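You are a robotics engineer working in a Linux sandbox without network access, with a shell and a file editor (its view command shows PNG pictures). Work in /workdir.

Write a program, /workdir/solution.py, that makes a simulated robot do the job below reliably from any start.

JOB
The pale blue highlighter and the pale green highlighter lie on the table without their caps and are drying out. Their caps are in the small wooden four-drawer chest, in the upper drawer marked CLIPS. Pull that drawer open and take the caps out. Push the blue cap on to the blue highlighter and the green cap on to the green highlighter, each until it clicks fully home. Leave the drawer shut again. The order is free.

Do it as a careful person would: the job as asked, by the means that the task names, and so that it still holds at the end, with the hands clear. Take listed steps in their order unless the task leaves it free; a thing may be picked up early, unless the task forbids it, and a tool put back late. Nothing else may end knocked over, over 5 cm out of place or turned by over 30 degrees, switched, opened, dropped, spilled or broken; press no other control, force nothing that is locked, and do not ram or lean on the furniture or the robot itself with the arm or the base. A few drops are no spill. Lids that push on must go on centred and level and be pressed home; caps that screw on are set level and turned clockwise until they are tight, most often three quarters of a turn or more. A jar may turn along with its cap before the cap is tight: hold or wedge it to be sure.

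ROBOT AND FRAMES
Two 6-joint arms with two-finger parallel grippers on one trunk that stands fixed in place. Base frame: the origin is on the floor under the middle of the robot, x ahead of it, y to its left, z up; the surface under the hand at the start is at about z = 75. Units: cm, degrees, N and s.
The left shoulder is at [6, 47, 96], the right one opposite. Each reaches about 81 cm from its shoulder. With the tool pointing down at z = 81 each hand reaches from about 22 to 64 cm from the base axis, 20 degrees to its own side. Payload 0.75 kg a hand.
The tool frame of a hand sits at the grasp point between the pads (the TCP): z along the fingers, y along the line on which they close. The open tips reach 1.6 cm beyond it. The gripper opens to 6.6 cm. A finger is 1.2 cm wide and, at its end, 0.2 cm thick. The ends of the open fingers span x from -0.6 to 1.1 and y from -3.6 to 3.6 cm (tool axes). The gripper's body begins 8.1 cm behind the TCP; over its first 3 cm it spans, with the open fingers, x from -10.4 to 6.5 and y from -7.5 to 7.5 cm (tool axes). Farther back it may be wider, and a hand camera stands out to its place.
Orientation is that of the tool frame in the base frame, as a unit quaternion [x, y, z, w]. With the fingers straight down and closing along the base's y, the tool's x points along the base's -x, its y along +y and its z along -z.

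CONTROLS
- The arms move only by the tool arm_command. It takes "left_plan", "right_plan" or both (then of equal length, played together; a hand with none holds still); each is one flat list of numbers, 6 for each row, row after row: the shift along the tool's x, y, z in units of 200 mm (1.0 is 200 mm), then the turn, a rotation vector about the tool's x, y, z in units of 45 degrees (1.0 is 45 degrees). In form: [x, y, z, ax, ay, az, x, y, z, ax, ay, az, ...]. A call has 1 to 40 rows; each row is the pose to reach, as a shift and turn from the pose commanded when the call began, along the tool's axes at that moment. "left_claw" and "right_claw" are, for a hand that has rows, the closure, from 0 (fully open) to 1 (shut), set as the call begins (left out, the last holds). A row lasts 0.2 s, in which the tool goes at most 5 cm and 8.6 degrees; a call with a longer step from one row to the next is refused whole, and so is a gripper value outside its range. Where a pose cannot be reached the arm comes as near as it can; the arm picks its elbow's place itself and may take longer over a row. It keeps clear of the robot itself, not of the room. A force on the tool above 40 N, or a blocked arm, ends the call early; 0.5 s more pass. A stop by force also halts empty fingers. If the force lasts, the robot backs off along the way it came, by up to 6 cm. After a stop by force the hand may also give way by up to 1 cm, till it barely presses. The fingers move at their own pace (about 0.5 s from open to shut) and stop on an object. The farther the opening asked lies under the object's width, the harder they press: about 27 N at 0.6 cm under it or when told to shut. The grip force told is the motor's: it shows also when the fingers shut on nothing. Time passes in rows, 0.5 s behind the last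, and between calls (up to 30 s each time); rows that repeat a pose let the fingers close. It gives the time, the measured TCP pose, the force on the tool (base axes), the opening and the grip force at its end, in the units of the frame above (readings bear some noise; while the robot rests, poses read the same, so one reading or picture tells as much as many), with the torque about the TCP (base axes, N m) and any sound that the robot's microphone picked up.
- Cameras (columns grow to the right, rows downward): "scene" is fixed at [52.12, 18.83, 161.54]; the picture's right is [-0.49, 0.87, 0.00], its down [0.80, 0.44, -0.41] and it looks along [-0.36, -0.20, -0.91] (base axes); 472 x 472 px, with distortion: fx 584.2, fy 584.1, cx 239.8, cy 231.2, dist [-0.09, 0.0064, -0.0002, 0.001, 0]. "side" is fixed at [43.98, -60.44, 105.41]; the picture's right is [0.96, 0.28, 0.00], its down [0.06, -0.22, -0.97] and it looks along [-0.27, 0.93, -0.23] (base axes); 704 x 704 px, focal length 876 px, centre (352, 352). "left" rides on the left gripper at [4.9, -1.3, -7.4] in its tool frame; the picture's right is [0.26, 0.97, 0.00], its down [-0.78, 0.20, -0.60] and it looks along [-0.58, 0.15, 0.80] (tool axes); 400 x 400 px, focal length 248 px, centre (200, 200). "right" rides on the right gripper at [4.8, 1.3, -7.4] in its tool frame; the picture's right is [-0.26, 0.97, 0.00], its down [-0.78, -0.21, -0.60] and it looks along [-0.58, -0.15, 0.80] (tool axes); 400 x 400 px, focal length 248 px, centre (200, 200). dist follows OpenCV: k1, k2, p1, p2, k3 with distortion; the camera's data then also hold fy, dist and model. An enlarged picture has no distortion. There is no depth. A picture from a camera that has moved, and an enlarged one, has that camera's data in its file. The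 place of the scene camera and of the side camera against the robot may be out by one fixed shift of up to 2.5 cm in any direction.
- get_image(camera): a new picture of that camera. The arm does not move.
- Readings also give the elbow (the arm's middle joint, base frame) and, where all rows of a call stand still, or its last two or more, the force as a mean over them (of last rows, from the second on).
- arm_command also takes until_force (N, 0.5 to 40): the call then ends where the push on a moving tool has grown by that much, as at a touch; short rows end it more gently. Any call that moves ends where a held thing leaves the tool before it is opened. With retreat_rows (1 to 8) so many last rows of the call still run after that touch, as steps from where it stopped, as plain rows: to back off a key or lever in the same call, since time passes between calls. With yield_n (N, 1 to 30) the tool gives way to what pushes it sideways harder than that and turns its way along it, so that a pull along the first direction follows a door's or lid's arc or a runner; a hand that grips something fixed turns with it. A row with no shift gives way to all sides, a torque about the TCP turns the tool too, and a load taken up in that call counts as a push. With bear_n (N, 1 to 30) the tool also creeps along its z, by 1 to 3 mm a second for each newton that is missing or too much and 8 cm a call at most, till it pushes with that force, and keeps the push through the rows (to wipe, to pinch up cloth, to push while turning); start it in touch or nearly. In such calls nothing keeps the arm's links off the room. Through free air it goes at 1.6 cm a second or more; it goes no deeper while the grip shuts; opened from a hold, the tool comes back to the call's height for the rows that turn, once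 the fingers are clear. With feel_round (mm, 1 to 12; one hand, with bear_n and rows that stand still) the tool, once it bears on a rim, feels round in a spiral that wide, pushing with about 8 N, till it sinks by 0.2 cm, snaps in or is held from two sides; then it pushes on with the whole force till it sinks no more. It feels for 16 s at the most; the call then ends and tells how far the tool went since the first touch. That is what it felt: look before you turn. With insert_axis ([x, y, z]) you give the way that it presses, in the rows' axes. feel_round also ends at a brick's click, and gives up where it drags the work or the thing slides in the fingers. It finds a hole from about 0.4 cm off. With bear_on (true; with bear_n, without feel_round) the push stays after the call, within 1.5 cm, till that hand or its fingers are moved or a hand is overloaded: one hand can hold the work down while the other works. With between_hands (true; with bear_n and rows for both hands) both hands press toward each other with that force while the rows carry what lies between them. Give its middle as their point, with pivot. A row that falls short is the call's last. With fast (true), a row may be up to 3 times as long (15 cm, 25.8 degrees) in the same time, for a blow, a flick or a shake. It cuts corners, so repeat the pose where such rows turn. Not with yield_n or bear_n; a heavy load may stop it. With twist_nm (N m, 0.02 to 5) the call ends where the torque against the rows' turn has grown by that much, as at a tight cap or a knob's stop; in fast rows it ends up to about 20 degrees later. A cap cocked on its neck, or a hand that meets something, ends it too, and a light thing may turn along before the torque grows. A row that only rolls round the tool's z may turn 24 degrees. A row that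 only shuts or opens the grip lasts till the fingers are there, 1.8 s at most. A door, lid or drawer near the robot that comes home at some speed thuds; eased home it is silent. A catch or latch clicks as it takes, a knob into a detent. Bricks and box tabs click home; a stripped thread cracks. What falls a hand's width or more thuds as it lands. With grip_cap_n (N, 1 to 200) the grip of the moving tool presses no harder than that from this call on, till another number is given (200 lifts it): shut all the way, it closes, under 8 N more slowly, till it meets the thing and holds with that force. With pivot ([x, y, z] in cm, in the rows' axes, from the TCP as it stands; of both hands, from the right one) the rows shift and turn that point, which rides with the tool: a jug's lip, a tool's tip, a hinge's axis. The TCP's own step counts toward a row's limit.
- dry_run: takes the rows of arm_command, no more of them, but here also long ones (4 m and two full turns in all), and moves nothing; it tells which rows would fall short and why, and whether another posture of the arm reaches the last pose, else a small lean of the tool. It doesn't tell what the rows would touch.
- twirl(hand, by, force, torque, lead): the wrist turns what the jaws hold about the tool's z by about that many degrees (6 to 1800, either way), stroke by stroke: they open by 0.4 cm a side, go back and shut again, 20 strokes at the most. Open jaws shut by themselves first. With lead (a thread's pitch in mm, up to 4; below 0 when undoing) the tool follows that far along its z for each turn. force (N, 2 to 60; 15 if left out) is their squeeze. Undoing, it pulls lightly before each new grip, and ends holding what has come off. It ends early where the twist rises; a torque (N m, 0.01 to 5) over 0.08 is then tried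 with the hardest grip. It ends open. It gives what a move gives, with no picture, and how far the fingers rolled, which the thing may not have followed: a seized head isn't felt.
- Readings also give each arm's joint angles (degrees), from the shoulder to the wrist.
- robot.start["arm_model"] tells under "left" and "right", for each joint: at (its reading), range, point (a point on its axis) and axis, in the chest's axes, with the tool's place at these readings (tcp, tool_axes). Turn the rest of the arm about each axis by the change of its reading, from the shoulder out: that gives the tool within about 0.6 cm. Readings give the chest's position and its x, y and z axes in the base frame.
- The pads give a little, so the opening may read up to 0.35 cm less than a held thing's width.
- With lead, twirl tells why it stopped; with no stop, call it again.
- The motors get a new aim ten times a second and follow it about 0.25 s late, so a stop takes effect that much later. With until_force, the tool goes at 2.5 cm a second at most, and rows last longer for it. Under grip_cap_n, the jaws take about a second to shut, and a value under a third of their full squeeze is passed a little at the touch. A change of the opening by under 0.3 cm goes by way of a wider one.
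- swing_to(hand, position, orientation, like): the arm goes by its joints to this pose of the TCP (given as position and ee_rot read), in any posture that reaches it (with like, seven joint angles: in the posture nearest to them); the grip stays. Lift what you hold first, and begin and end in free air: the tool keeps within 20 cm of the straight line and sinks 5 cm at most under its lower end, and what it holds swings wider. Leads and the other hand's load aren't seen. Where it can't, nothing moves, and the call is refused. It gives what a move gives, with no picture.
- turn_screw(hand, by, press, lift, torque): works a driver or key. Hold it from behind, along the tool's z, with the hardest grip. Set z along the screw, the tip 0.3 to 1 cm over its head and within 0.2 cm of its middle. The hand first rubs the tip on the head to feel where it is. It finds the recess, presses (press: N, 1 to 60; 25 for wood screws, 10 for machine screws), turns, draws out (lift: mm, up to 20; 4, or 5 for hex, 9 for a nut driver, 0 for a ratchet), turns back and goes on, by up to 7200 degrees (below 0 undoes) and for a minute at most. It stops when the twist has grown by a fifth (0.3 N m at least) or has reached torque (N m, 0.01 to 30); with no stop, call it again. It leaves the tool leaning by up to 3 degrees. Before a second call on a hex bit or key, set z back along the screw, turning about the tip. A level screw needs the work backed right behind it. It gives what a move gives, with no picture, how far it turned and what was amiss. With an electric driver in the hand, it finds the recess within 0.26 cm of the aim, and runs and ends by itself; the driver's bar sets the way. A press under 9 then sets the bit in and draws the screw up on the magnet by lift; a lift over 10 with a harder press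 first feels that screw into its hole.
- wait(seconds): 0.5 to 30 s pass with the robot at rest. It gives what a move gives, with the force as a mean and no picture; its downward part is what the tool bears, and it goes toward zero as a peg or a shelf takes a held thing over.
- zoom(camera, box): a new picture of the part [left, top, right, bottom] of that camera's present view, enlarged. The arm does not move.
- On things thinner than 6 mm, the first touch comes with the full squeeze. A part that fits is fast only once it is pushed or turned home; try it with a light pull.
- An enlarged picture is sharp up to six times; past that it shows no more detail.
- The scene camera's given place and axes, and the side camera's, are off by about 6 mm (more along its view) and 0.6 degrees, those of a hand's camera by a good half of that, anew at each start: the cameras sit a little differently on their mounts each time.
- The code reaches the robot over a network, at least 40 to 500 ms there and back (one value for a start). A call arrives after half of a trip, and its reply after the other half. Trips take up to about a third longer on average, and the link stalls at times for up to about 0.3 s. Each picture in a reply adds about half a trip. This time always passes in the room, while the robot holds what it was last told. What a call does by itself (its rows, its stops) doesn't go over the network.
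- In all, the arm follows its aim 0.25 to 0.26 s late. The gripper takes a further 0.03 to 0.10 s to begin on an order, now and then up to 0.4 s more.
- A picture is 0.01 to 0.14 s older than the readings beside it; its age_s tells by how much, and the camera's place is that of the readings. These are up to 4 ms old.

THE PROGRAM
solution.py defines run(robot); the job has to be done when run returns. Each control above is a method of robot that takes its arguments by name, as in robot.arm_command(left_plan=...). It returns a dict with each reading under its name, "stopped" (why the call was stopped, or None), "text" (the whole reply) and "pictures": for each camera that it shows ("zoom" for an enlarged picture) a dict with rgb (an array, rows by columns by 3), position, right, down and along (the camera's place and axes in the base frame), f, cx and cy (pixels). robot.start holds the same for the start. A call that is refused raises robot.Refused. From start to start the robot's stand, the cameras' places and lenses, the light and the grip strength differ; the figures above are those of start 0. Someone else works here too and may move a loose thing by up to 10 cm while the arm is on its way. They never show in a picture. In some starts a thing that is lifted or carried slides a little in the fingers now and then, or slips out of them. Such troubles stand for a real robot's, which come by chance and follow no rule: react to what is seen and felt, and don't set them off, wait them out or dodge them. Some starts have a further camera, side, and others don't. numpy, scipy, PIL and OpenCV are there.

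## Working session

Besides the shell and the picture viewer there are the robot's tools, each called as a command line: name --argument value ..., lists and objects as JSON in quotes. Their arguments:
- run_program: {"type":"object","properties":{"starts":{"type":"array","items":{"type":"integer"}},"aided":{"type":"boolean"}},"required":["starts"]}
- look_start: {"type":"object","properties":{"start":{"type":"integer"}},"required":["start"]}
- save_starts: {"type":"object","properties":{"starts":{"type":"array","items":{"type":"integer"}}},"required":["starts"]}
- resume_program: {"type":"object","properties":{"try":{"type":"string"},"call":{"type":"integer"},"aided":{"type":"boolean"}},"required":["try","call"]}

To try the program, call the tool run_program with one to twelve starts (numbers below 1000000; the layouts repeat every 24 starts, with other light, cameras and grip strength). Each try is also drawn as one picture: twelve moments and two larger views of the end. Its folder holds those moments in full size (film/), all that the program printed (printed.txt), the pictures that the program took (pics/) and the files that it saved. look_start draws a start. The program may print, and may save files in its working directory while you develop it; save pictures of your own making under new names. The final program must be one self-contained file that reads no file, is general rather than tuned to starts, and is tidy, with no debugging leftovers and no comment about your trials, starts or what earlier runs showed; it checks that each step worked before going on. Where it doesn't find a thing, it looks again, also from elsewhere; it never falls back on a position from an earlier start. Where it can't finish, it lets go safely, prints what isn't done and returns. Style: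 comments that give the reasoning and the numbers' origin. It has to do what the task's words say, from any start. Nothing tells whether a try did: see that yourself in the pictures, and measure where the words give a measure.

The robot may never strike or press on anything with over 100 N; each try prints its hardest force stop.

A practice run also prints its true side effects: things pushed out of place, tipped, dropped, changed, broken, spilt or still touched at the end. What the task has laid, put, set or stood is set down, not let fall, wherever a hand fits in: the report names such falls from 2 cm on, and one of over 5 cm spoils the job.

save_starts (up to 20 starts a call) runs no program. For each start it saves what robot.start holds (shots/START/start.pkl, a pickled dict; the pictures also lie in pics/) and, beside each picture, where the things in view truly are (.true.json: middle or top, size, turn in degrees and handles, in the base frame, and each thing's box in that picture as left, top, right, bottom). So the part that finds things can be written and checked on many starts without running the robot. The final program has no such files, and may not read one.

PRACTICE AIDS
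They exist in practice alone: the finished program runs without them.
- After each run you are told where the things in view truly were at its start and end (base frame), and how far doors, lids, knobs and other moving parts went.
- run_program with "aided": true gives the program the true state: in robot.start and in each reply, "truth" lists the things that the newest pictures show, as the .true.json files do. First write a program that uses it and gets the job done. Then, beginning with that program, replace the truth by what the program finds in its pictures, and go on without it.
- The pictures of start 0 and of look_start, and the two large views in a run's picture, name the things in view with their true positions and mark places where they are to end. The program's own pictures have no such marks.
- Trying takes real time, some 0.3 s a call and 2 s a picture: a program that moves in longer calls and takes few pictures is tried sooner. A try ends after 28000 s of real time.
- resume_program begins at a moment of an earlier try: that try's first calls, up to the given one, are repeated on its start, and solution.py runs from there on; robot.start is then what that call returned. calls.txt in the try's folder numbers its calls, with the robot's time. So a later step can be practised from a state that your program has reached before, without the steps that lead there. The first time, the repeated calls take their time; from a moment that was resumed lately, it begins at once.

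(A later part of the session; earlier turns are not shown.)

run_program --starts '[1012,1013,1014,1015,1016,1017,1018,1019,1020,1021,1022,1023]' --aided false

```text
start 1012: the program ran to its end; ended at 437 s after 271 calls; force stops 1, the hardest at 40 N; side effects: none; picture: runs/045_start1012/film.png
truly, at the start (base frame, cm): clips drawer middle [44.8, 10.6, 85.0], slid to 0.03 (shut 0.0, open 11.0); highlighter middle [33.0, -9.4, 75.6], turned -90.0 degrees; highlighter middle [43.0, -9.4, 75.6], turned -90.0 degrees; dial middle [46.0, 22.2, 94.8], turned to 0.0 degrees (shut 0.0, open 355.0); timer middle [46.0, 22.2, 91.7], turned -90.0 degrees; trinket dish middle [46.0, 11.7, 91.2], turned -90.0 degrees; tapes drawer middle [44.8, 22.8, 85.0], slid to 0.04 (shut 0.0, open 11.0); desk chest middle [46.0, 16.7, 82.5], turned -90.0 degrees; badges drawer middle [44.8, 10.6, 77.8], slid to 0.0 (shut 0.0, open 11.0); erasers drawer middle [44.8, 22.8, 77.8], slid to 0.0 (shut 0.0, open 11.0); zebra bookmark middle [58.3, -12.2, 76.5], turned -90.0 degrees; bird bookmark middle [60.2, -6.6, 76.5], turned -90.0 degrees; wrapped craft mat middle [58.1, -23.9, 75.1], turned -91.0 degrees; wrapped notebook middle [62.4, -10.1, 75.8], turned -90.0 degrees; glitter pen middle [61.8, -19.2, 75.6], turned 180.0 degrees; pencil middle [64.2, -18.2, 75.4], turned -180.0 degrees
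truly, at the end (base frame, cm): clips drawer middle [44.6, 10.7, 85.0], slid to 0.0 (shut 0.0, open 11.0); highlighter middle [33.0, -10.4, 75.6], turned 179.0 degrees; highlighter middle [43.0, -10.6, 75.6], turned -1.0 degrees; trinket dish middle [45.8, 11.8, 91.2], turned -91.0 degrees; timer middle [46.0, 22.3, 91.7], turned -91.0 degrees; desk chest middle [45.9, 16.8, 82.5], turned -91.0 degrees; badges drawer middle [44.6, 10.7, 77.8], slid to 0.01 (shut 0.0, open 11.0); dial middle [46.0, 22.3, 94.8], turned to 0.0 degrees (shut 0.0, open 355.0); tapes drawer middle [44.8, 22.9, 85.0], slid to 0.03 (shut 0.0, open 11.0); erasers drawer middle [44.8, 22.9, 77.8], slid to 0.0 (shut 0.0, open 11.0); highlighter cap middle [33.1, -5.1, 75.6], turned 178.0 degrees; highlighter cap middle [43.1, -5.2, 75.6], turned -1.0 degrees; zebra bookmark middle [58.3, -12.2, 76.5], turned -90.0 degrees; bird bookmark middle [60.2, -6.6, 76.5], turned -90.0 degrees; wrapped notebook middle [62.4, -10.1, 75.8], turned -90.0 degrees; glitter pen middle [61.8, -19.2, 75.6], turned 180.0 degrees
truly, parts that move: clips drawer slides from 0 (shut) to 110 (open) mm: 0.3 at the start, 0 to 108.3 on the way, 0 at the end; dial turns from 0 (shut) to 355 (open) degrees: 0 at the start, 0 to 0 on the way, 0 at the end; tapes drawer slides from 0 (shut) to 110 (open) mm: 0.4 at the start, 0.3 to 0.4 on the way, 0.3 at the end; badges drawer slides from 0 (shut) to 110 (open) mm: 0 at the start, 0 to 0.1 on the way, 0.1 at the end; erasers drawer slides from 0 (shut) to 110 (open) mm: 0 at the start, 0 to 0 on the way, 0 at the end
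Both caps are on and the drawer is shut.

start 1013: the program ran to its end; ended at 477 s after 311 calls; force stops 0; side effects: none; picture: runs/045_start1013/film.png
truly, at the start (base frame, cm): clips drawer middle [44.7, 15.7, 85.0], slid to 0.03 (shut 0.0, open 11.0); highlighter middle [33.0, -4.3, 75.6], turned -90.0 degrees; highlighter middle [43.0, -4.3, 75.6], turned -90.0 degrees; dial middle [46.0, 27.2, 94.8], turned to 0.0 degrees (shut 0.0, open 355.0); timer middle [46.0, 27.2, 91.7], turned -90.0 degrees; trinket dish middle [46.0, 16.8, 91.2], turned -90.0 degrees; tapes drawer middle [44.7, 27.9, 85.0], slid to 0.04 (shut 0.0, open 11.0); desk chest middle [46.0, 21.7, 82.5], turned -90.0 degrees; erasers drawer middle [44.8, 27.8, 77.8], slid to 0.0 (shut 0.0, open 11.0); badges drawer middle [44.8, 15.6, 77.8], slid to 0.0 (shut 0.0, open 11.0); zebra bookmark middle [58.3, -7.1, 76.5], turned -90.0 degrees; bird bookmark middle [60.2, -1.5, 76.5], turned -90.0 degrees; wrapped craft mat middle [58.1, -18.9, 75.1], turned -91.0 degrees; glitter pen middle [61.8, -14.2, 75.6], turned 180.0 degrees; wrapped notebook middle [62.4, -5.1, 75.8], turned -90.0 degrees; pencil middle [64.2, -13.2, 75.4], turned -180.0 degrees
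truly, at the end (base frame, cm): clips drawer middle [45.0, 15.9, 85.0], slid to 0.0 (shut 0.0, open 11.0); highlighter middle [32.8, -5.6, 75.6], turned -3.0 degrees; highlighter middle [43.0, -5.9, 75.6], turned -2.0 degrees; trinket dish middle [46.2, 17.1, 91.2], turned -92.0 degrees; timer middle [46.7, 27.4, 91.7], turned -93.0 degrees; dial middle [46.7, 27.4, 94.8], turned to 0.0 degrees (shut 0.0, open 355.0); desk chest middle [46.4, 22.0, 82.5], turned -93.0 degrees; tapes drawer middle [45.5, 28.1, 85.0], slid to 0.03 (shut 0.0, open 11.0); badges drawer middle [45.0, 15.9, 77.8], slid to 0.0 (shut 0.0, open 11.0); erasers drawer middle [45.5, 28.1, 77.8], slid to 0.01 (shut 0.0, open 11.0); highlighter cap middle [33.1, -0.3, 75.6], turned -3.0 degrees; zebra bookmark middle [58.3, -7.1, 76.5], turned -90.0 degrees; highlighter cap middle [43.2, -0.5, 75.6], turned -1.0 degrees; bird bookmark middle [60.2, -1.5, 76.5], turned -90.0 degrees; wrapped notebook middle [62.4, -5.1, 75.8], turned -90.0 degrees; glitter pen middle [61.8, -14.2, 75.6], turned 180.0 degrees
truly, parts that move: clips drawer slides from 0 (shut) to 110 (open) mm: 0.3 at the start, -0 to 109.3 on the way, 0 at the end; dial turns from 0 (shut) to 355 (open) degrees: 0 at the start, 0 to 0 on the way, 0 at the end; tapes drawer slides from 0 (shut) to 110 (open) mm: 0.4 at the start, -0 to 0.4 on the way, 0.3 at the end; erasers drawer slides from 0 (shut) to 110 (open) mm: 0 at the start, 0 to 0.1 on the way, 0.1 at the end; badges drawer slides from 0 (shut) to 110 (open) mm: 0 at the start, 0 to 0.1 on the way, 0 at the end
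Setback: the cameras have lost sight of pen or cap.
Both caps are on and the drawer is shut.

start 1014: the program ran to its end; ended at 521 s after 304 calls; force stops 0; side effects: none; picture: runs/045_start1014/film.png
truly, at the start (base frame, cm): clips drawer middle [39.8, 10.6, 85.0], slid to 0.03 (shut 0.0, open 11.0); highlighter middle [28.0, -9.4, 75.6], turned -90.0 degrees; highlighter middle [38.0, -9.4, 75.6], turned -90.0 degrees; dial middle [41.0, 22.2, 94.8], turned to 0.0 degrees (shut 0.0, open 355.0); timer middle [41.0, 22.2, 91.7], turned -90.0 degrees; trinket dish middle [41.0, 11.7, 91.2], turned -90.0 degrees; tapes drawer middle [39.8, 22.8, 85.0], slid to 0.04 (shut 0.0, open 11.0); desk chest middle [41.0, 16.7, 82.5], turned -90.0 degrees; erasers drawer middle [39.8, 22.8, 77.8], slid to 0.0 (shut 0.0, open 11.0); badges drawer middle [39.8, 10.6, 77.8], slid to 0.0 (shut 0.0, open 11.0); zebra bookmark middle [53.3, -12.2, 76.5], turned -90.0 degrees; bird bookmark middle [55.2, -6.6, 76.5], turned -90.0 degrees; tape dispenser middle [61.0, 16.5, 78.6], turned -4.0 degrees; wrapped notebook middle [57.4, -10.1, 75.8], turned -90.0 degrees; wrapped craft mat middle [53.1, -23.9, 75.1], turned -91.0 degrees
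truly, at the end (base frame, cm): clips drawer middle [39.8, 10.7, 85.0], slid to 0.0 (shut 0.0, open 11.0); highlighter middle [28.3, -10.3, 75.6], turned -2.0 degrees; highlighter middle [38.1, -10.2, 75.6], turned -1.0 degrees; trinket dish middle [41.0, 11.8, 91.2], turned -90.0 degrees; timer middle [41.0, 22.3, 91.7], turned -90.0 degrees; dial middle [41.0, 22.3, 94.8], turned to 0.0 degrees (shut 0.0, open 355.0); desk chest middle [41.0, 16.8, 82.5], turned -90.0 degrees; tapes drawer middle [39.8, 22.9, 85.0], slid to 0.03 (shut 0.0, open 11.0); badges drawer middle [39.8, 10.7, 77.8], slid to 0.03 (shut 0.0, open 11.0); erasers drawer middle [39.9, 22.9, 77.8], slid to 0.0 (shut 0.0, open 11.0); highlighter cap middle [28.4, -4.9, 75.6], turned -1.0 degrees; highlighter cap middle [38.2, -4.9, 75.6], turned -1.0 degrees; zebra bookmark middle [53.3, -12.2, 76.5], turned -90.0 degrees; bird bookmark middle [55.2, -6.6, 76.5], turned -90.0 degrees; wrapped notebook middle [57.4, -10.1, 75.8], turned -90.0 degrees; glitter pen middle [56.8, -19.2, 75.6], turned 180.0 degrees
truly, parts that move: clips drawer slides from 0 (shut) to 110 (open) mm: 0.3 at the start, -0 to 110 on the way, 0 at the end; dial turns from 0 (shut) to 355 (open) degrees: 0 at the start, 0 to 0 on the way, 0 at the end; tapes drawer slides from 0 (shut) to 110 (open) mm: 0.4 at the start, 0.3 to 0.4 on the way, 0.3 at the end; erasers drawer slides from 0 (shut) to 110 (open) mm: 0 at the start, 0 to 0 on the way, 0 at the end; badges drawer slides from 0 (shut) to 110 (open) mm: 0 at the start, 0 to 0.3 on the way, 0.3 at the end
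Both caps are on and the drawer is shut.

start 1015: the program ran to its end; ended at 515 s after 288 calls; force stops 0; side effects: none; picture: runs/045_start1015/film.png
truly, at the start (base frame, cm): clips drawer middle [49.7, 10.7, 85.0], slid to 0.03 (shut 0.0, open 11.0); highlighter middle [38.0, -9.3, 75.6], turned -90.0 degrees; highlighter middle [48.0, -9.3, 75.6], turned -90.0 degrees; trinket dish middle [51.0, 11.8, 91.2], turned -90.0 degrees; badges drawer middle [49.8, 10.6, 77.8], slid to 0.0 (shut 0.0, open 11.0); zebra bookmark middle [63.3, -12.1, 76.5], turned -90.0 degrees; desk chest middle [51.0, 16.7, 82.5], turned -90.0 degrees; dial middle [51.0, 22.2, 94.8], turned to 0.0 degrees (shut 0.0, open 355.0); timer middle [51.0, 22.2, 91.7], turned -90.0 degrees; stapler arm middle [60.5, 63.9, 79.1], turned to -0.0 degrees (shut 0.0, open 9.0); bird bookmark middle [65.2, -6.5, 76.5], turned -90.0 degrees; wrapped craft mat middle [63.1, -23.9, 75.1], turned -91.0 degrees; badge press plunger middle [68.0, 88.0, 91.3], slid to -0.0 (shut 0.0, open 4.6); tapes drawer middle [49.7, 22.9, 85.0], slid to 0.04 (shut 0.0, open 11.0); rose badge blank middle [61.0, 77.5, 75.3], turned -90.0 degrees; wrapped notebook middle [67.4, -10.1, 75.8], turned -90.0 degrees
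truly, at the end (base frame, cm): clips drawer middle [49.9, 10.5, 85.0], slid to 0.0 (shut 0.0, open 11.0); highlighter middle [38.1, -10.7, 75.6], turned -1.0 degrees; highlighter middle [48.2, -10.7, 75.6], turned -1.0 degrees; trinket dish middle [51.0, 11.7, 91.2], turned -89.0 degrees; timer middle [50.9, 22.1, 91.7], turned -89.0 degrees; dial middle [50.9, 22.1, 94.8], turned to 0.0 degrees (shut 0.0, open 355.0); desk chest middle [51.0, 16.6, 82.5], turned -89.0 degrees; tapes drawer middle [49.7, 22.7, 85.0], slid to 0.05 (shut 0.0, open 11.0); badges drawer middle [49.9, 10.5, 77.8], slid to 0.0 (shut 0.0, open 11.0); erasers drawer middle [49.7, 22.7, 77.8], slid to 0.01 (shut 0.0, open 11.0); highlighter cap middle [38.1, -5.4, 75.6], turned -1.0 degrees; highlighter cap middle [48.2, -5.3, 75.6], turned 0.0 degrees; zebra bookmark middle [63.3, -12.1, 76.5], turned -90.0 degrees; bird bookmark middle [65.2, -6.5, 76.5], turned -90.0 degrees; wrapped notebook middle [67.4, -10.1, 75.8], turned -90.0 degrees; wrapped craft mat middle [63.1, -23.9, 75.1], turned -91.0 degrees
truly, parts that move: clips drawer slides from 0 (shut) to 110 (open) mm: 0.3 at the start, -0 to 110 on the way, 0 at the end; badges drawer slides from 0 (shut) to 110 (open) mm: 0 at the start, 0 to 0 on the way, 0 at the end; dial turns from 0 (shut) to 355 (open) degrees: 0 at the start, 0 to 0 on the way, 0 at the end; stapler arm turns from 0 (shut) to 9 (open) degrees: -0 at the start, -0 to -0 on the way, -0 at the end; badge press plunger slides from 0 (shut) to 46 (open) mm: -0 at the start, -0 to -0 on the way, -0 at the end; tapes drawer slides from 0 (shut) to 110 (open) mm: 0.4 at the start, 0.4 to 0.5 on the way, 0.5 at the end; erasers drawer slides from 0 (shut) to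 110 (open) mm: 0 at the start, 0 to 0.1 on the way, 0.1 at the end
Both caps are on and the drawer is shut.

start 1016: the program ran to its end; ended at 412 s after 272 calls; force stops 0; side effects: none; picture: runs/045_start1016/film.png
truly, at the start (base frame, cm): clips drawer middle [44.8, 5.6, 85.0], slid to 0.03 (shut 0.0, open 11.0); highlighter middle [33.0, -14.4, 75.6], turned -90.0 degrees; highlighter middle [43.0, -14.4, 75.6], turned -90.0 degrees; dial middle [46.0, 17.2, 94.8], turned to 0.0 degrees (shut 0.0, open 355.0); timer middle [46.0, 17.2, 91.7], turned -90.0 degrees; tapes drawer middle [44.7, 17.8, 85.0], slid to 0.04 (shut 0.0, open 11.0); trinket dish middle [46.0, 6.7, 91.2], turned -90.0 degrees; desk chest middle [46.0, 11.7, 82.5], turned -90.0 degrees; erasers drawer middle [44.8, 17.8, 77.8], slid to 0.0 (shut 0.0, open 11.0); badges drawer middle [44.8, 5.6, 77.8], slid to 0.0 (shut 0.0, open 11.0); tape dispenser middle [66.0, 11.5, 78.6], turned -4.0 degrees; rubber stamp middle [55.0, 44.0, 78.9], turned -90.0 degrees; zebra bookmark middle [58.3, -17.2, 76.5], turned -90.0 degrees; bird bookmark middle [60.2, -11.6, 76.5], turned -90.0 degrees; wrapped craft mat middle [58.1, -28.9, 75.1], turned -91.0 degrees; ink pad middle [75.0, 21.6, 75.8], turned -90.0 degrees
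truly, at the end (base frame, cm): clips drawer middle [44.8, 5.6, 85.0], slid to 0.0 (shut 0.0, open 11.0); highlighter middle [33.3, -15.3, 75.6], turned 0.0 degrees; highlighter middle [43.0, -15.5, 75.6], turned -2.0 degrees; trinket dish middle [46.0, 6.7, 91.2], turned -90.0 degrees; timer middle [45.9, 17.2, 91.7], turned -90.0 degrees; dial middle [45.9, 17.2, 94.8], turned to 0.0 degrees (shut 0.0, open 355.0); desk chest middle [45.9, 11.7, 82.5], turned -90.0 degrees; tapes drawer middle [44.7, 17.8, 85.0], slid to 0.06 (shut 0.0, open 11.0); badges drawer middle [44.8, 5.6, 77.8], slid to 0.0 (shut 0.0, open 11.0); erasers drawer middle [44.7, 17.8, 77.8], slid to 0.01 (shut 0.0, open 11.0); highlighter cap middle [33.2, -9.9, 75.6], turned 2.0 degrees; zebra bookmark middle [58.3, -17.2, 76.5], turned -90.0 degrees; highlighter cap middle [42.9, -10.1, 75.6], turned 5.0 degrees; bird bookmark middle [60.2, -11.6, 76.5], turned -90.0 degrees; wrapped notebook middle [62.4, -15.1, 75.8], turned -90.0 degrees; glitter pen middle [61.8, -24.2, 75.6], turned 180.0 degrees
truly, parts that move: clips drawer slides from 0 (shut) to 110 (open) mm: 0.3 at the start, -0 to 107.8 on the way, 0 at the end; dial turns from 0 (shut) to 355 (open) degrees: 0 at the start, 0 to 0 on the way, 0 at the end; tapes drawer slides from 0 (shut) to 110 (open) mm: 0.4 at the start, 0.4 to 0.6 on the way, 0.6 at the end; erasers drawer slides from 0 (shut) to 110 (open) mm: 0 at the start, 0 to 0.1 on the way, 0.1 at the end; badges drawer slides from 0 (shut) to 110 (open) mm: 0 at the start, 0 to 0 on the way, 0 at the end
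Both caps are on and the drawer is shut.

start 1017: the program ran to its end; ended at 396 s after 275 calls; force stops 0; side effects: none; picture: runs/045_start1017/film.png
truly, at the start (base frame, cm): clips drawer middle [44.8, 10.6, 85.0], slid to 0.03 (shut 0.0, open 11.0); highlighter middle [33.0, -9.4, 75.6], turned -90.0 degrees; highlighter middle [43.0, -9.4, 75.6], turned -90.0 degrees; dial middle [46.0, 22.2, 94.8], turned to 0.0 degrees (shut 0.0, open 355.0); timer middle [46.0, 22.2, 91.7], turned -90.0 degrees; trinket dish middle [46.0, 11.7, 91.2], turned -90.0 degrees; tapes drawer middle [44.8, 22.8, 85.0], slid to 0.04 (shut 0.0, open 11.0); desk chest middle [46.0, 16.7, 82.5], turned -90.0 degrees; erasers drawer middle [44.8, 22.8, 77.8], slid to 0.0 (shut 0.0, open 11.0); badges drawer middle [44.8, 10.6, 77.8], slid to 0.0 (shut 0.0, open 11.0); zebra bookmark middle [58.3, -12.2, 76.5], turned -90.0 degrees; bird bookmark middle [60.2, -6.6, 76.5], turned -90.0 degrees; wrapped craft mat middle [58.1, -23.9, 75.1], turned -91.0 degrees; wrapped notebook middle [62.4, -10.1, 75.8], turned -90.0 degrees; glitter pen middle [61.8, -19.2, 75.6], turned 180.0 degrees; pencil middle [64.2, -18.2, 75.4], turned -180.0 degrees
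truly, at the end (base frame, cm): clips drawer middle [44.7, 10.6, 85.0], slid to 0.0 (shut 0.0, open 11.0); highlighter middle [32.9, -10.8, 75.6], turned -3.0 degrees; highlighter middle [42.8, -10.7, 75.6], turned -1.0 degrees; trinket dish middle [45.8, 11.7, 91.2], turned -90.0 degrees; timer middle [45.8, 22.1, 91.7], turned -90.0 degrees; dial middle [45.8, 22.1, 94.8], turned to 0.0 degrees (shut 0.0, open 355.0); desk chest middle [45.8, 16.7, 82.5], turned -90.0 degrees; tapes drawer middle [44.6, 22.8, 85.0], slid to 0.03 (shut 0.0, open 11.0); badges drawer middle [44.7, 10.6, 77.8], slid to 0.01 (shut 0.0, open 11.0); erasers drawer middle [44.6, 22.8, 77.8], slid to 0.0 (shut 0.0, open 11.0); highlighter cap middle [33.1, -5.5, 75.6], turned -2.0 degrees; highlighter cap middle [42.9, -5.4, 75.6], turned -1.0 degrees; zebra bookmark middle [58.3, -12.2, 76.5], turned -90.0 degrees; bird bookmark middle [60.2, -6.6, 76.5], turned -90.0 degrees; wrapped notebook middle [62.4, -10.1, 75.8], turned -90.0 degrees; glitter pen middle [61.8, -19.2, 75.6], turned 180.0 degrees
truly, parts that move: clips drawer slides from 0 (shut) to 110 (open) mm: 0.3 at the start, -0 to 110 on the way, 0 at the end; dial turns from 0 (shut) to 355 (open) degrees: 0 at the start, 0 to 0 on the way, 0 at the end; tapes drawer slides from 0 (shut) to 110 (open) mm: 0.4 at the start, 0.3 to 0.4 on the way, 0.3 at the end; erasers drawer slides from 0 (shut) to 110 (open) mm: 0 at the start, 0 to 0 on the way, 0 at the end; badges drawer slides from 0 (shut) to 110 (open) mm: 0 at the start, 0 to 0.1 on the way, 0.1 at the end
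Both caps are on and the drawer is shut.

start 1018: the program ran to its end; ended at 517 s after 379 calls; force stops 0; side effects: none; picture: runs/045_start1018/film.png
truly, at the start (base frame, cm): clips drawer middle [44.7, 15.7, 85.0], slid to 0.03 (shut 0.0, open 11.0); highlighter middle [33.0, -4.3, 75.6], turned -90.0 degrees; highlighter middle [43.0, -4.3, 75.6], turned -90.0 degrees; dial middle [46.0, 27.2, 94.8], turned to 0.0 degrees (shut 0.0, open 355.0); trinket dish middle [46.0, 16.8, 91.2], turned -90.0 degrees; timer middle [46.0, 27.2, 91.7], turned -90.0 degrees; tapes drawer middle [44.7, 27.9, 85.0], slid to 0.04 (shut 0.0, open 11.0); desk chest middle [46.0, 21.7, 82.5], turned -90.0 degrees; badges drawer middle [44.8, 15.6, 77.8], slid to 0.0 (shut 0.0, open 11.0); erasers drawer middle [44.8, 27.8, 77.8], slid to 0.0 (shut 0.0, open 11.0); zebra bookmark middle [58.3, -7.1, 76.5], turned -90.0 degrees; bird bookmark middle [60.2, -1.5, 76.5], turned -90.0 degrees; wrapped craft mat middle [58.1, -18.9, 75.1], turned -91.0 degrees; glitter pen middle [61.8, -14.2, 75.6], turned 180.0 degrees; wrapped notebook middle [62.4, -5.1, 75.8], turned -90.0 degrees; tape dispenser middle [66.0, 21.5, 78.6], turned -4.0 degrees
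truly, at the end (base frame, cm): clips drawer middle [44.8, 15.6, 85.0], slid to 0.0 (shut 0.0, open 11.0); highlighter middle [28.5, -3.3, 75.6], turned 4.0 degrees; highlighter middle [42.9, -5.8, 75.6], turned 0.0 degrees; trinket dish middle [46.0, 16.7, 91.2], turned -90.0 degrees; timer middle [46.0, 27.2, 91.7], turned -90.0 degrees; dial middle [46.0, 27.2, 94.8], turned to 0.0 degrees (shut 0.0, open 355.0); desk chest middle [46.0, 21.7, 82.5], turned -90.0 degrees; tapes drawer middle [44.8, 27.8, 85.0], slid to 0.03 (shut 0.0, open 11.0); badges drawer middle [44.8, 15.6, 77.8], slid to 0.01 (shut 0.0, open 11.0); highlighter cap middle [28.1, 2.0, 75.6], turned 5.0 degrees; erasers drawer middle [44.8, 27.8, 77.8], slid to 0.0 (shut 0.0, open 11.0); zebra bookmark middle [58.3, -7.1, 76.5], turned -90.0 degrees; highlighter cap middle [43.0, -0.4, 75.6], turned 0.0 degrees; bird bookmark middle [60.2, -1.5, 76.5], turned -90.0 degrees; wrapped notebook middle [62.4, -5.1, 75.8], turned -90.0 degrees; glitter pen middle [61.8, -14.2, 75.6], turned 180.0 degrees
truly, parts that move: clips drawer slides from 0 (shut) to 110 (open) mm: 0.3 at the start, -0 to 109.4 on the way, 0 at the end; dial turns from 0 (shut) to 355 (open) degrees: 0 at the start, 0 to 0 on the way, 0 at the end; tapes drawer slides from 0 (shut) to 110 (open) mm: 0.4 at the start, 0.3 to 0.4 on the way, 0.3 at the end; badges drawer slides from 0 (shut) to 110 (open) mm: 0 at the start, 0 to 0.1 on the way, 0.1 at the end; erasers drawer slides from 0 (shut) to 110 (open) mm: 0 at the start, 0 to 0.1 on the way, 0 at the end
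Setback: it is no longer where it was seen.
Both caps are on and the drawer is shut.

start 1019: the program ran to its end; ended at 521 s after 289 calls; force stops 0; side effects: none; picture: runs/045_start1019/film.png
truly, at the start (base frame, cm): clips drawer middle [39.7, 10.7, 85.0], slid to 0.03 (shut 0.0, open 11.0); highlighter middle [28.0, -9.3, 75.6], turned -90.0 degrees; highlighter middle [38.0, -9.3, 75.6], turned -90.0 degrees; dial middle [41.0, 22.2, 94.8], turned to 0.0 degrees (shut 0.0, open 355.0); timer middle [41.0, 22.2, 91.7], turned -90.0 degrees; trinket dish middle [41.0, 11.8, 91.2], turned -90.0 degrees; tapes drawer middle [39.7, 22.9, 85.0], slid to 0.04 (shut 0.0, open 11.0); desk chest middle [41.0, 16.7, 82.5], turned -90.0 degrees; erasers drawer middle [39.8, 22.8, 77.8], slid to 0.0 (shut 0.0, open 11.0); badges drawer middle [39.8, 10.6, 77.8], slid to 0.0 (shut 0.0, open 11.0); tape dispenser middle [61.0, 16.5, 78.6], turned -4.0 degrees; rubber stamp middle [50.0, 49.0, 78.9], turned -90.0 degrees; zebra bookmark middle [53.3, -12.1, 76.5], turned -90.0 degrees; ink pad middle [70.0, 26.6, 75.8], turned -90.0 degrees; bird bookmark middle [55.2, -6.5, 76.5], turned -90.0 degrees; wrapped craft mat middle [53.1, -23.9, 75.1], turned -91.0 degrees
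truly, at the end (base frame, cm): clips drawer middle [39.7, 10.6, 85.0], slid to 0.0 (shut 0.0, open 11.0); highlighter middle [28.2, -10.4, 75.6], turned 0.0 degrees; highlighter middle [38.3, -10.7, 75.6], turned 0.0 degrees; trinket dish middle [40.8, 11.7, 91.2], turned -90.0 degrees; timer middle [40.8, 22.2, 91.7], turned -90.0 degrees; dial middle [40.8, 22.2, 94.8], turned to 0.0 degrees (shut 0.0, open 355.0); desk chest middle [40.8, 16.7, 82.5], turned -90.0 degrees; tapes drawer middle [39.6, 22.8, 85.0], slid to 0.04 (shut 0.0, open 11.0); badges drawer middle [39.6, 10.6, 77.8], slid to 0.03 (shut 0.0, open 11.0); erasers drawer middle [39.6, 22.8, 77.8], slid to 0.02 (shut 0.0, open 11.0); highlighter cap middle [28.2, -5.1, 75.6], turned 1.0 degrees; zebra bookmark middle [53.3, -12.1, 76.5], turned -90.0 degrees; highlighter cap middle [38.3, -5.4, 75.6], turned 0.0 degrees; bird bookmark middle [55.2, -6.5, 76.5], turned -90.0 degrees; wrapped notebook middle [57.4, -10.1, 75.8], turned -90.0 degrees; glitter pen middle [56.8, -19.2, 75.6], turned 180.0 degrees
truly, parts that move: clips drawer slides from 0 (shut) to 110 (open) mm: 0.3 at the start, -0 to 109.3 on the way, 0 at the end; dial turns from 0 (shut) to 355 (open) degrees: 0 at the start, 0 to 0 on the way, 0 at the end; tapes drawer slides from 0 (shut) to 110 (open) mm: 0.4 at the start, 0.4 to 0.4 on the way, 0.4 at the end; erasers drawer slides from 0 (shut) to 110 (open) mm: 0 at the start, 0 to 0.2 on the way, 0.2 at the end; badges drawer slides from 0 (shut) to 110 (open) mm: 0 at the start, 0 to 0.3 on the way, 0.3 at the end
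Both caps are on and the drawer is shut.

start 1020: the program ran to its end; ended at 504 s after 333 calls; force stops 0; side effects: highlighter green was pushed out of place; picture: runs/045_start1020/film.png
truly, at the start (base frame, cm): clips drawer middle [49.7, 10.7, 85.0], slid to 0.03 (shut 0.0, open 11.0); highlighter middle [38.0, -9.3, 75.6], turned -90.0 degrees; highlighter middle [48.0, -9.3, 75.6], turned -90.0 degrees; dial middle [51.0, 22.2, 94.8], turned to 0.0 degrees (shut 0.0, open 355.0); trinket dish middle [51.0, 11.8, 91.2], turned -90.0 degrees; timer middle [51.0, 22.2, 91.7], turned -90.0 degrees; tapes drawer middle [49.7, 22.9, 85.0], slid to 0.04 (shut 0.0, open 11.0); desk chest middle [51.0, 16.7, 82.5], turned -90.0 degrees; badges drawer middle [49.8, 10.6, 77.8], slid to 0.0 (shut 0.0, open 11.0); erasers drawer middle [49.8, 22.8, 77.8], slid to 0.0 (shut 0.0, open 11.0); tape dispenser middle [71.0, 16.5, 78.6], turned -4.0 degrees; bird bookmark middle [65.2, -6.5, 76.5], turned -90.0 degrees; zebra bookmark middle [63.3, -12.1, 76.5], turned -90.0 degrees; rubber stamp middle [60.0, 49.0, 78.9], turned -90.0 degrees
truly, at the end (base frame, cm): clips drawer middle [49.9, 10.5, 85.0], slid to 0.0 (shut 0.0, open 11.0); highlighter middle [38.3, -10.4, 75.6], turned -1.0 degrees; highlighter middle [42.0, -11.1, 75.6], turned 12.0 degrees; trinket dish middle [51.1, 11.6, 91.2], turned -89.0 degrees; timer middle [51.0, 22.1, 91.7], turned -89.0 degrees; dial middle [50.9, 22.1, 94.8], turned to 0.0 degrees (shut 0.0, open 355.0); desk chest middle [51.0, 16.6, 82.5], turned -89.0 degrees; tapes drawer middle [49.7, 22.7, 85.0], slid to 0.04 (shut 0.0, open 11.0); badges drawer middle [49.9, 10.5, 77.8], slid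 to 0.0 (shut 0.0, open 11.0); erasers drawer middle [49.8, 22.7, 77.8], slid to 0.0 (shut 0.0, open 11.0); highlighter cap middle [38.4, -5.0, 75.6], turned -1.0 degrees; highlighter cap middle [40.9, -5.8, 75.6], turned 12.0 degrees; zebra bookmark middle [63.3, -12.1, 76.5], turned -90.0 degrees; bird bookmark middle [65.2, -6.5, 76.5], turned -90.0 degrees; wrapped notebook middle [67.4, -10.1, 75.8], turned -90.0 degrees; wrapped craft mat middle [63.1, -23.9, 75.1], turned -91.0 degrees
truly, parts that move: clips drawer slides from 0 (shut) to 110 (open) mm: 0.3 at the start, -0 to 110 on the way, 0 at the end; dial turns from 0 (shut) to 355 (open) degrees: 0 at the start, 0 to 0 on the way, 0 at the end; tapes drawer slides from 0 (shut) to 110 (open) mm: 0.4 at the start, 0.4 to 0.4 on the way, 0.4 at the end; badges drawer slides from 0 (shut) to 110 (open) mm: 0 at the start, 0 to 0 on the way, 0 at the end; erasers drawer slides from 0 (shut) to 110 (open) mm: 0 at the start, 0 to 0 on the way, 0 at the end
Setback: it is no longer where it was seen.
Both caps are on and the drawer is shut.

start 1021: the program ran to its end; ended at 499 s after 319 calls; force stops 0; side effects: none; picture: runs/045_start1021/film.png
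truly, at the start (base frame, cm): clips drawer middle [44.8, 5.6, 85.0], slid to 0.03 (shut 0.0, open 11.0); highlighter middle [33.0, -14.4, 75.6], turned -90.0 degrees; highlighter middle [43.0, -14.4, 75.6], turned -90.0 degrees; dial middle [46.0, 17.2, 94.8], turned to 0.0 degrees (shut 0.0, open 355.0); trinket dish middle [46.0, 6.7, 91.2], turned -90.0 degrees; timer middle [46.0, 17.2, 91.7], turned -90.0 degrees; tapes drawer middle [44.7, 17.8, 85.0], slid to 0.04 (shut 0.0, open 11.0); desk chest middle [46.0, 11.7, 82.5], turned -90.0 degrees; badges drawer middle [44.8, 5.6, 77.8], slid to 0.0 (shut 0.0, open 11.0); erasers drawer middle [44.8, 17.8, 77.8], slid to 0.0 (shut 0.0, open 11.0); zebra bookmark middle [58.3, -17.2, 76.5], turned -90.0 degrees; bird bookmark middle [60.2, -11.6, 76.5], turned -90.0 degrees; wrapped notebook middle [62.4, -15.1, 75.8], turned -90.0 degrees; wrapped craft mat middle [58.1, -28.9, 75.1], turned -91.0 degrees; glitter pen middle [61.8, -24.2, 75.6], turned 180.0 degrees; pencil middle [64.2, -23.2, 75.4], turned -180.0 degrees
truly, at the end (base frame, cm): clips drawer middle [44.8, 5.6, 85.0], slid to 0.0 (shut 0.0, open 11.0); highlighter middle [33.3, -15.1, 75.6], turned 5.0 degrees; highlighter middle [42.5, -15.4, 75.6], turned 1.0 degrees; trinket dish middle [46.0, 6.7, 91.2], turned -90.0 degrees; timer middle [46.0, 17.2, 91.7], turned -90.0 degrees; dial middle [46.0, 17.2, 94.8], turned to 0.0 degrees (shut 0.0, open 355.0); desk chest middle [46.0, 11.7, 82.5], turned -90.0 degrees; tapes drawer middle [44.8, 17.8, 85.0], slid to 0.03 (shut 0.0, open 11.0); badges drawer middle [44.8, 5.6, 77.8], slid to 0.0 (shut 0.0, open 11.0); erasers drawer middle [44.8, 17.8, 77.8], slid to 0.0 (shut 0.0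, open 11.0); highlighter cap middle [32.8, -9.7, 75.6], turned 7.0 degrees; highlighter cap middle [42.4, -10.1, 75.6], turned 1.0 degrees; zebra bookmark middle [58.3, -17.2, 76.5], turned -90.0 degrees; bird bookmark middle [60.2, -11.6, 76.5], turned -90.0 degrees; wrapped notebook middle [62.4, -15.1, 75.8], turned -90.0 degrees; glitter pen middle [61.8, -24.2, 75.6], turned 180.0 degrees
truly, parts that move: clips drawer slides from 0 (shut) to 110 (open) mm: 0.3 at the start, -0 to 109.5 on the way, 0 at the end; dial turns from 0 (shut) to 355 (open) degrees: 0 at the start, 0 to 0 on the way, 0 at the end; tapes drawer slides from 0 (shut) to 110 (open) mm: 0.4 at the start, 0.3 to 0.4 on the way, 0.3 at the end; badges drawer slides from 0 (shut) to 110 (open) mm: 0 at the start, 0 to 0 on the way, 0 at the end; erasers drawer slides from 0 (shut) to 110 (open) mm: 0 at the start, 0 to 0 on the way, 0 at the end
Setback: it slipped out of the right hand.
Both caps are on and the drawer is shut.

start 1022: the program ran to its end; ended at 387 s after 273 calls; force stops 0; side effects: none; picture: runs/045_start1022/film.png
truly, at the start (base frame, cm): clips drawer middle [44.8, 10.6, 85.0], slid to 0.03 (shut 0.0, open 11.0); highlighter middle [33.0, -9.4, 75.6], turned -90.0 degrees; highlighter middle [43.0, -9.4, 75.6], turned -90.0 degrees; dial middle [46.0, 22.2, 94.8], turned to 0.0 degrees (shut 0.0, open 355.0); trinket dish middle [46.0, 11.7, 91.2], turned -90.0 degrees; timer middle [46.0, 22.2, 91.7], turned -90.0 degrees; tapes drawer middle [44.8, 22.8, 85.0], slid to 0.04 (shut 0.0, open 11.0); desk chest middle [46.0, 16.7, 82.5], turned -90.0 degrees; badges drawer middle [44.8, 10.6, 77.8], slid to 0.0 (shut 0.0, open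 11.0); erasers drawer middle [44.8, 22.8, 77.8], slid to 0.0 (shut 0.0, open 11.0); zebra bookmark middle [58.3, -12.2, 76.5], turned -90.0 degrees; tape dispenser middle [66.0, 16.5, 78.6], turned -4.0 degrees; wrapped craft mat middle [58.1, -23.9, 75.1], turned -91.0 degrees; bird bookmark middle [60.2, -6.6, 76.5], turned -90.0 degrees; glitter pen middle [61.8, -19.2, 75.6], turned 180.0 degrees; wrapped notebook middle [62.4, -10.1, 75.8], turned -90.0 degrees
truly, at the end (base frame, cm): clips drawer middle [44.8, 10.6, 85.0], slid to 0.0 (shut 0.0, open 11.0); highlighter middle [33.0, -10.9, 75.6], turned -1.0 degrees; highlighter middle [43.4, -10.3, 75.6], turned -1.0 degrees; trinket dish middle [45.9, 11.7, 91.2], turned -90.0 degrees; timer middle [45.8, 22.2, 91.7], turned -90.0 degrees; dial middle [45.8, 22.2, 94.8], turned to 0.0 degrees (shut 0.0, open 355.0); desk chest middle [45.9, 16.7, 82.5], turned -90.0 degrees; tapes drawer middle [44.6, 22.8, 85.0], slid to 0.05 (shut 0.0, open 11.0); badges drawer middle [44.8, 10.6, 77.8], slid to 0.0 (shut 0.0, open 11.0); erasers drawer middle [44.6, 22.8, 77.8], slid to 0.01 (shut 0.0, open 11.0); highlighter cap middle [33.1, -5.5, 75.6], turned 0.0 degrees; highlighter cap middle [43.4, -4.9, 75.6], turned 0.0 degrees; zebra bookmark middle [58.3, -12.2, 76.5], turned -90.0 degrees; bird bookmark middle [60.2, -6.6, 76.5], turned -90.0 degrees; wrapped notebook middle [62.4, -10.1, 75.8], turned -90.0 degrees; glitter pen middle [61.8, -19.2, 75.6], turned 180.0 degrees
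truly, parts that move: clips drawer slides from 0 (shut) to 110 (open) mm: 0.3 at the start, -0 to 109.5 on the way, 0 at the end; dial turns from 0 (shut) to 355 (open) degrees: 0 at the start, 0 to 0 on the way, 0 at the end; tapes drawer slides from 0 (shut) to 110 (open) mm: 0.4 at the start, 0.4 to 0.5 on the way, 0.5 at the end; badges drawer slides from 0 (shut) to 110 (open) mm: 0 at the start, 0 to 0 on the way, 0 at the end; erasers drawer slides from 0 (shut) to 110 (open) mm: 0 at the start, 0 to 0.1 on the way, 0.1 at the end
Both caps are on and the drawer is shut.

start 1023: the program ran to its end; ended at 464 s after 295 calls; force stops 0; side effects: none; picture: runs/045_start1023/film.png
truly, at the start (base frame, cm): clips drawer middle [44.7, 15.7, 85.0], slid to 0.03 (shut 0.0, open 11.0); highlighter middle [33.0, -4.3, 75.6], turned -90.0 degrees; highlighter middle [43.0, -4.3, 75.6], turned -90.0 degrees; dial middle [46.0, 27.2, 94.8], turned to 0.0 degrees (shut 0.0, open 355.0); timer middle [46.0, 27.2, 91.7], turned -90.0 degrees; tapes drawer middle [44.7, 27.9, 85.0], slid to 0.04 (shut 0.0, open 11.0); trinket dish middle [46.0, 16.8, 91.2], turned -90.0 degrees; desk chest middle [46.0, 21.7, 82.5], turned -90.0 degrees; erasers drawer middle [44.8, 27.8, 77.8], slid to 0.0 (shut 0.0, open 11.0); badges drawer middle [44.8, 15.6, 77.8], slid to 0.0 (shut 0.0, open 11.0); rubber stamp middle [55.0, 54.0, 78.9], turned -90.0 degrees; tape dispenser middle [66.0, 21.5, 78.6], turned -4.0 degrees; letter scale tare button middle [62.9, 52.5, 76.9], slid to -0.0 (shut 0.0, open 0.2); ink pad middle [75.0, 31.6, 75.8], turned -90.0 degrees; ink pad middle [75.0, 43.2, 75.8], turned -90.0 degrees; stapler arm middle [55.5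, 68.9, 79.1], turned to -0.0 degrees (shut 0.0, open 9.0)
truly, at the end (base frame, cm): clips drawer middle [44.8, 15.6, 85.0], slid to 0.0 (shut 0.0, open 11.0); highlighter middle [32.9, -5.9, 75.6], turned -4.0 degrees; highlighter middle [43.1, -5.7, 75.6], turned -2.0 degrees; trinket dish middle [45.9, 16.8, 91.2], turned -90.0 degrees; timer middle [45.9, 27.2, 91.7], turned -90.0 degrees; dial middle [45.9, 27.2, 94.8], turned to 0.0 degrees (shut 0.0, open 355.0); desk chest middle [45.9, 21.7, 82.5], turned -90.0 degrees; tapes drawer middle [44.7, 27.8, 85.0], slid to 0.02 (shut 0.0, open 11.0); badges drawer middle [44.8, 15.6, 77.8], slid to 0.01 (shut 0.0, open 11.0); erasers drawer middle [44.7, 27.8, 77.8], slid to 0.0 (shut 0.0, open 11.0); highlighter cap middle [33.2, -0.6, 75.6], turned -2.0 degrees; zebra bookmark middle [58.3, -7.1, 76.5], turned -90.0 degrees; highlighter cap middle [43.3, -0.4, 75.6], turned -2.0 degrees; bird bookmark middle [60.2, -1.5, 76.5], turned -90.0 degrees; wrapped notebook middle [62.4, -5.1, 75.8], turned -90.0 degrees; glitter pen middle [61.8, -14.2, 75.6], turned 180.0 degrees
truly, parts that move: clips drawer slides from 0 (shut) to 110 (open) mm: 0.3 at the start, -0 to 110 on the way, 0 at the end; dial turns from 0 (shut) to 355 (open) degrees: 0 at the start, 0 to 0 on the way, 0 at the end; tapes drawer slides from 0 (shut) to 110 (open) mm: 0.4 at the start, 0.2 to 0.4 on the way, 0.2 at the end; erasers drawer slides from 0 (shut) to 110 (open) mm: 0 at the start, 0 to 0 on the way, 0 at the end; badges drawer slides from 0 (shut) to 110 (open) mm: 0 at the start, 0 to 0.1 on the way, 0.1 at the end; letter scale tare button slides from 0 (shut) to 2 (open) mm: -0 at the start, -0 to -0 on the way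, -0 at the end; stapler arm turns from 0 (shut) to 9 (open) degrees: -0 at the start, -0 to -0 on the way, -0 at the end
Setback: the cameras have lost sight of pen or cap.
Both caps are on and the drawer is shut.
```

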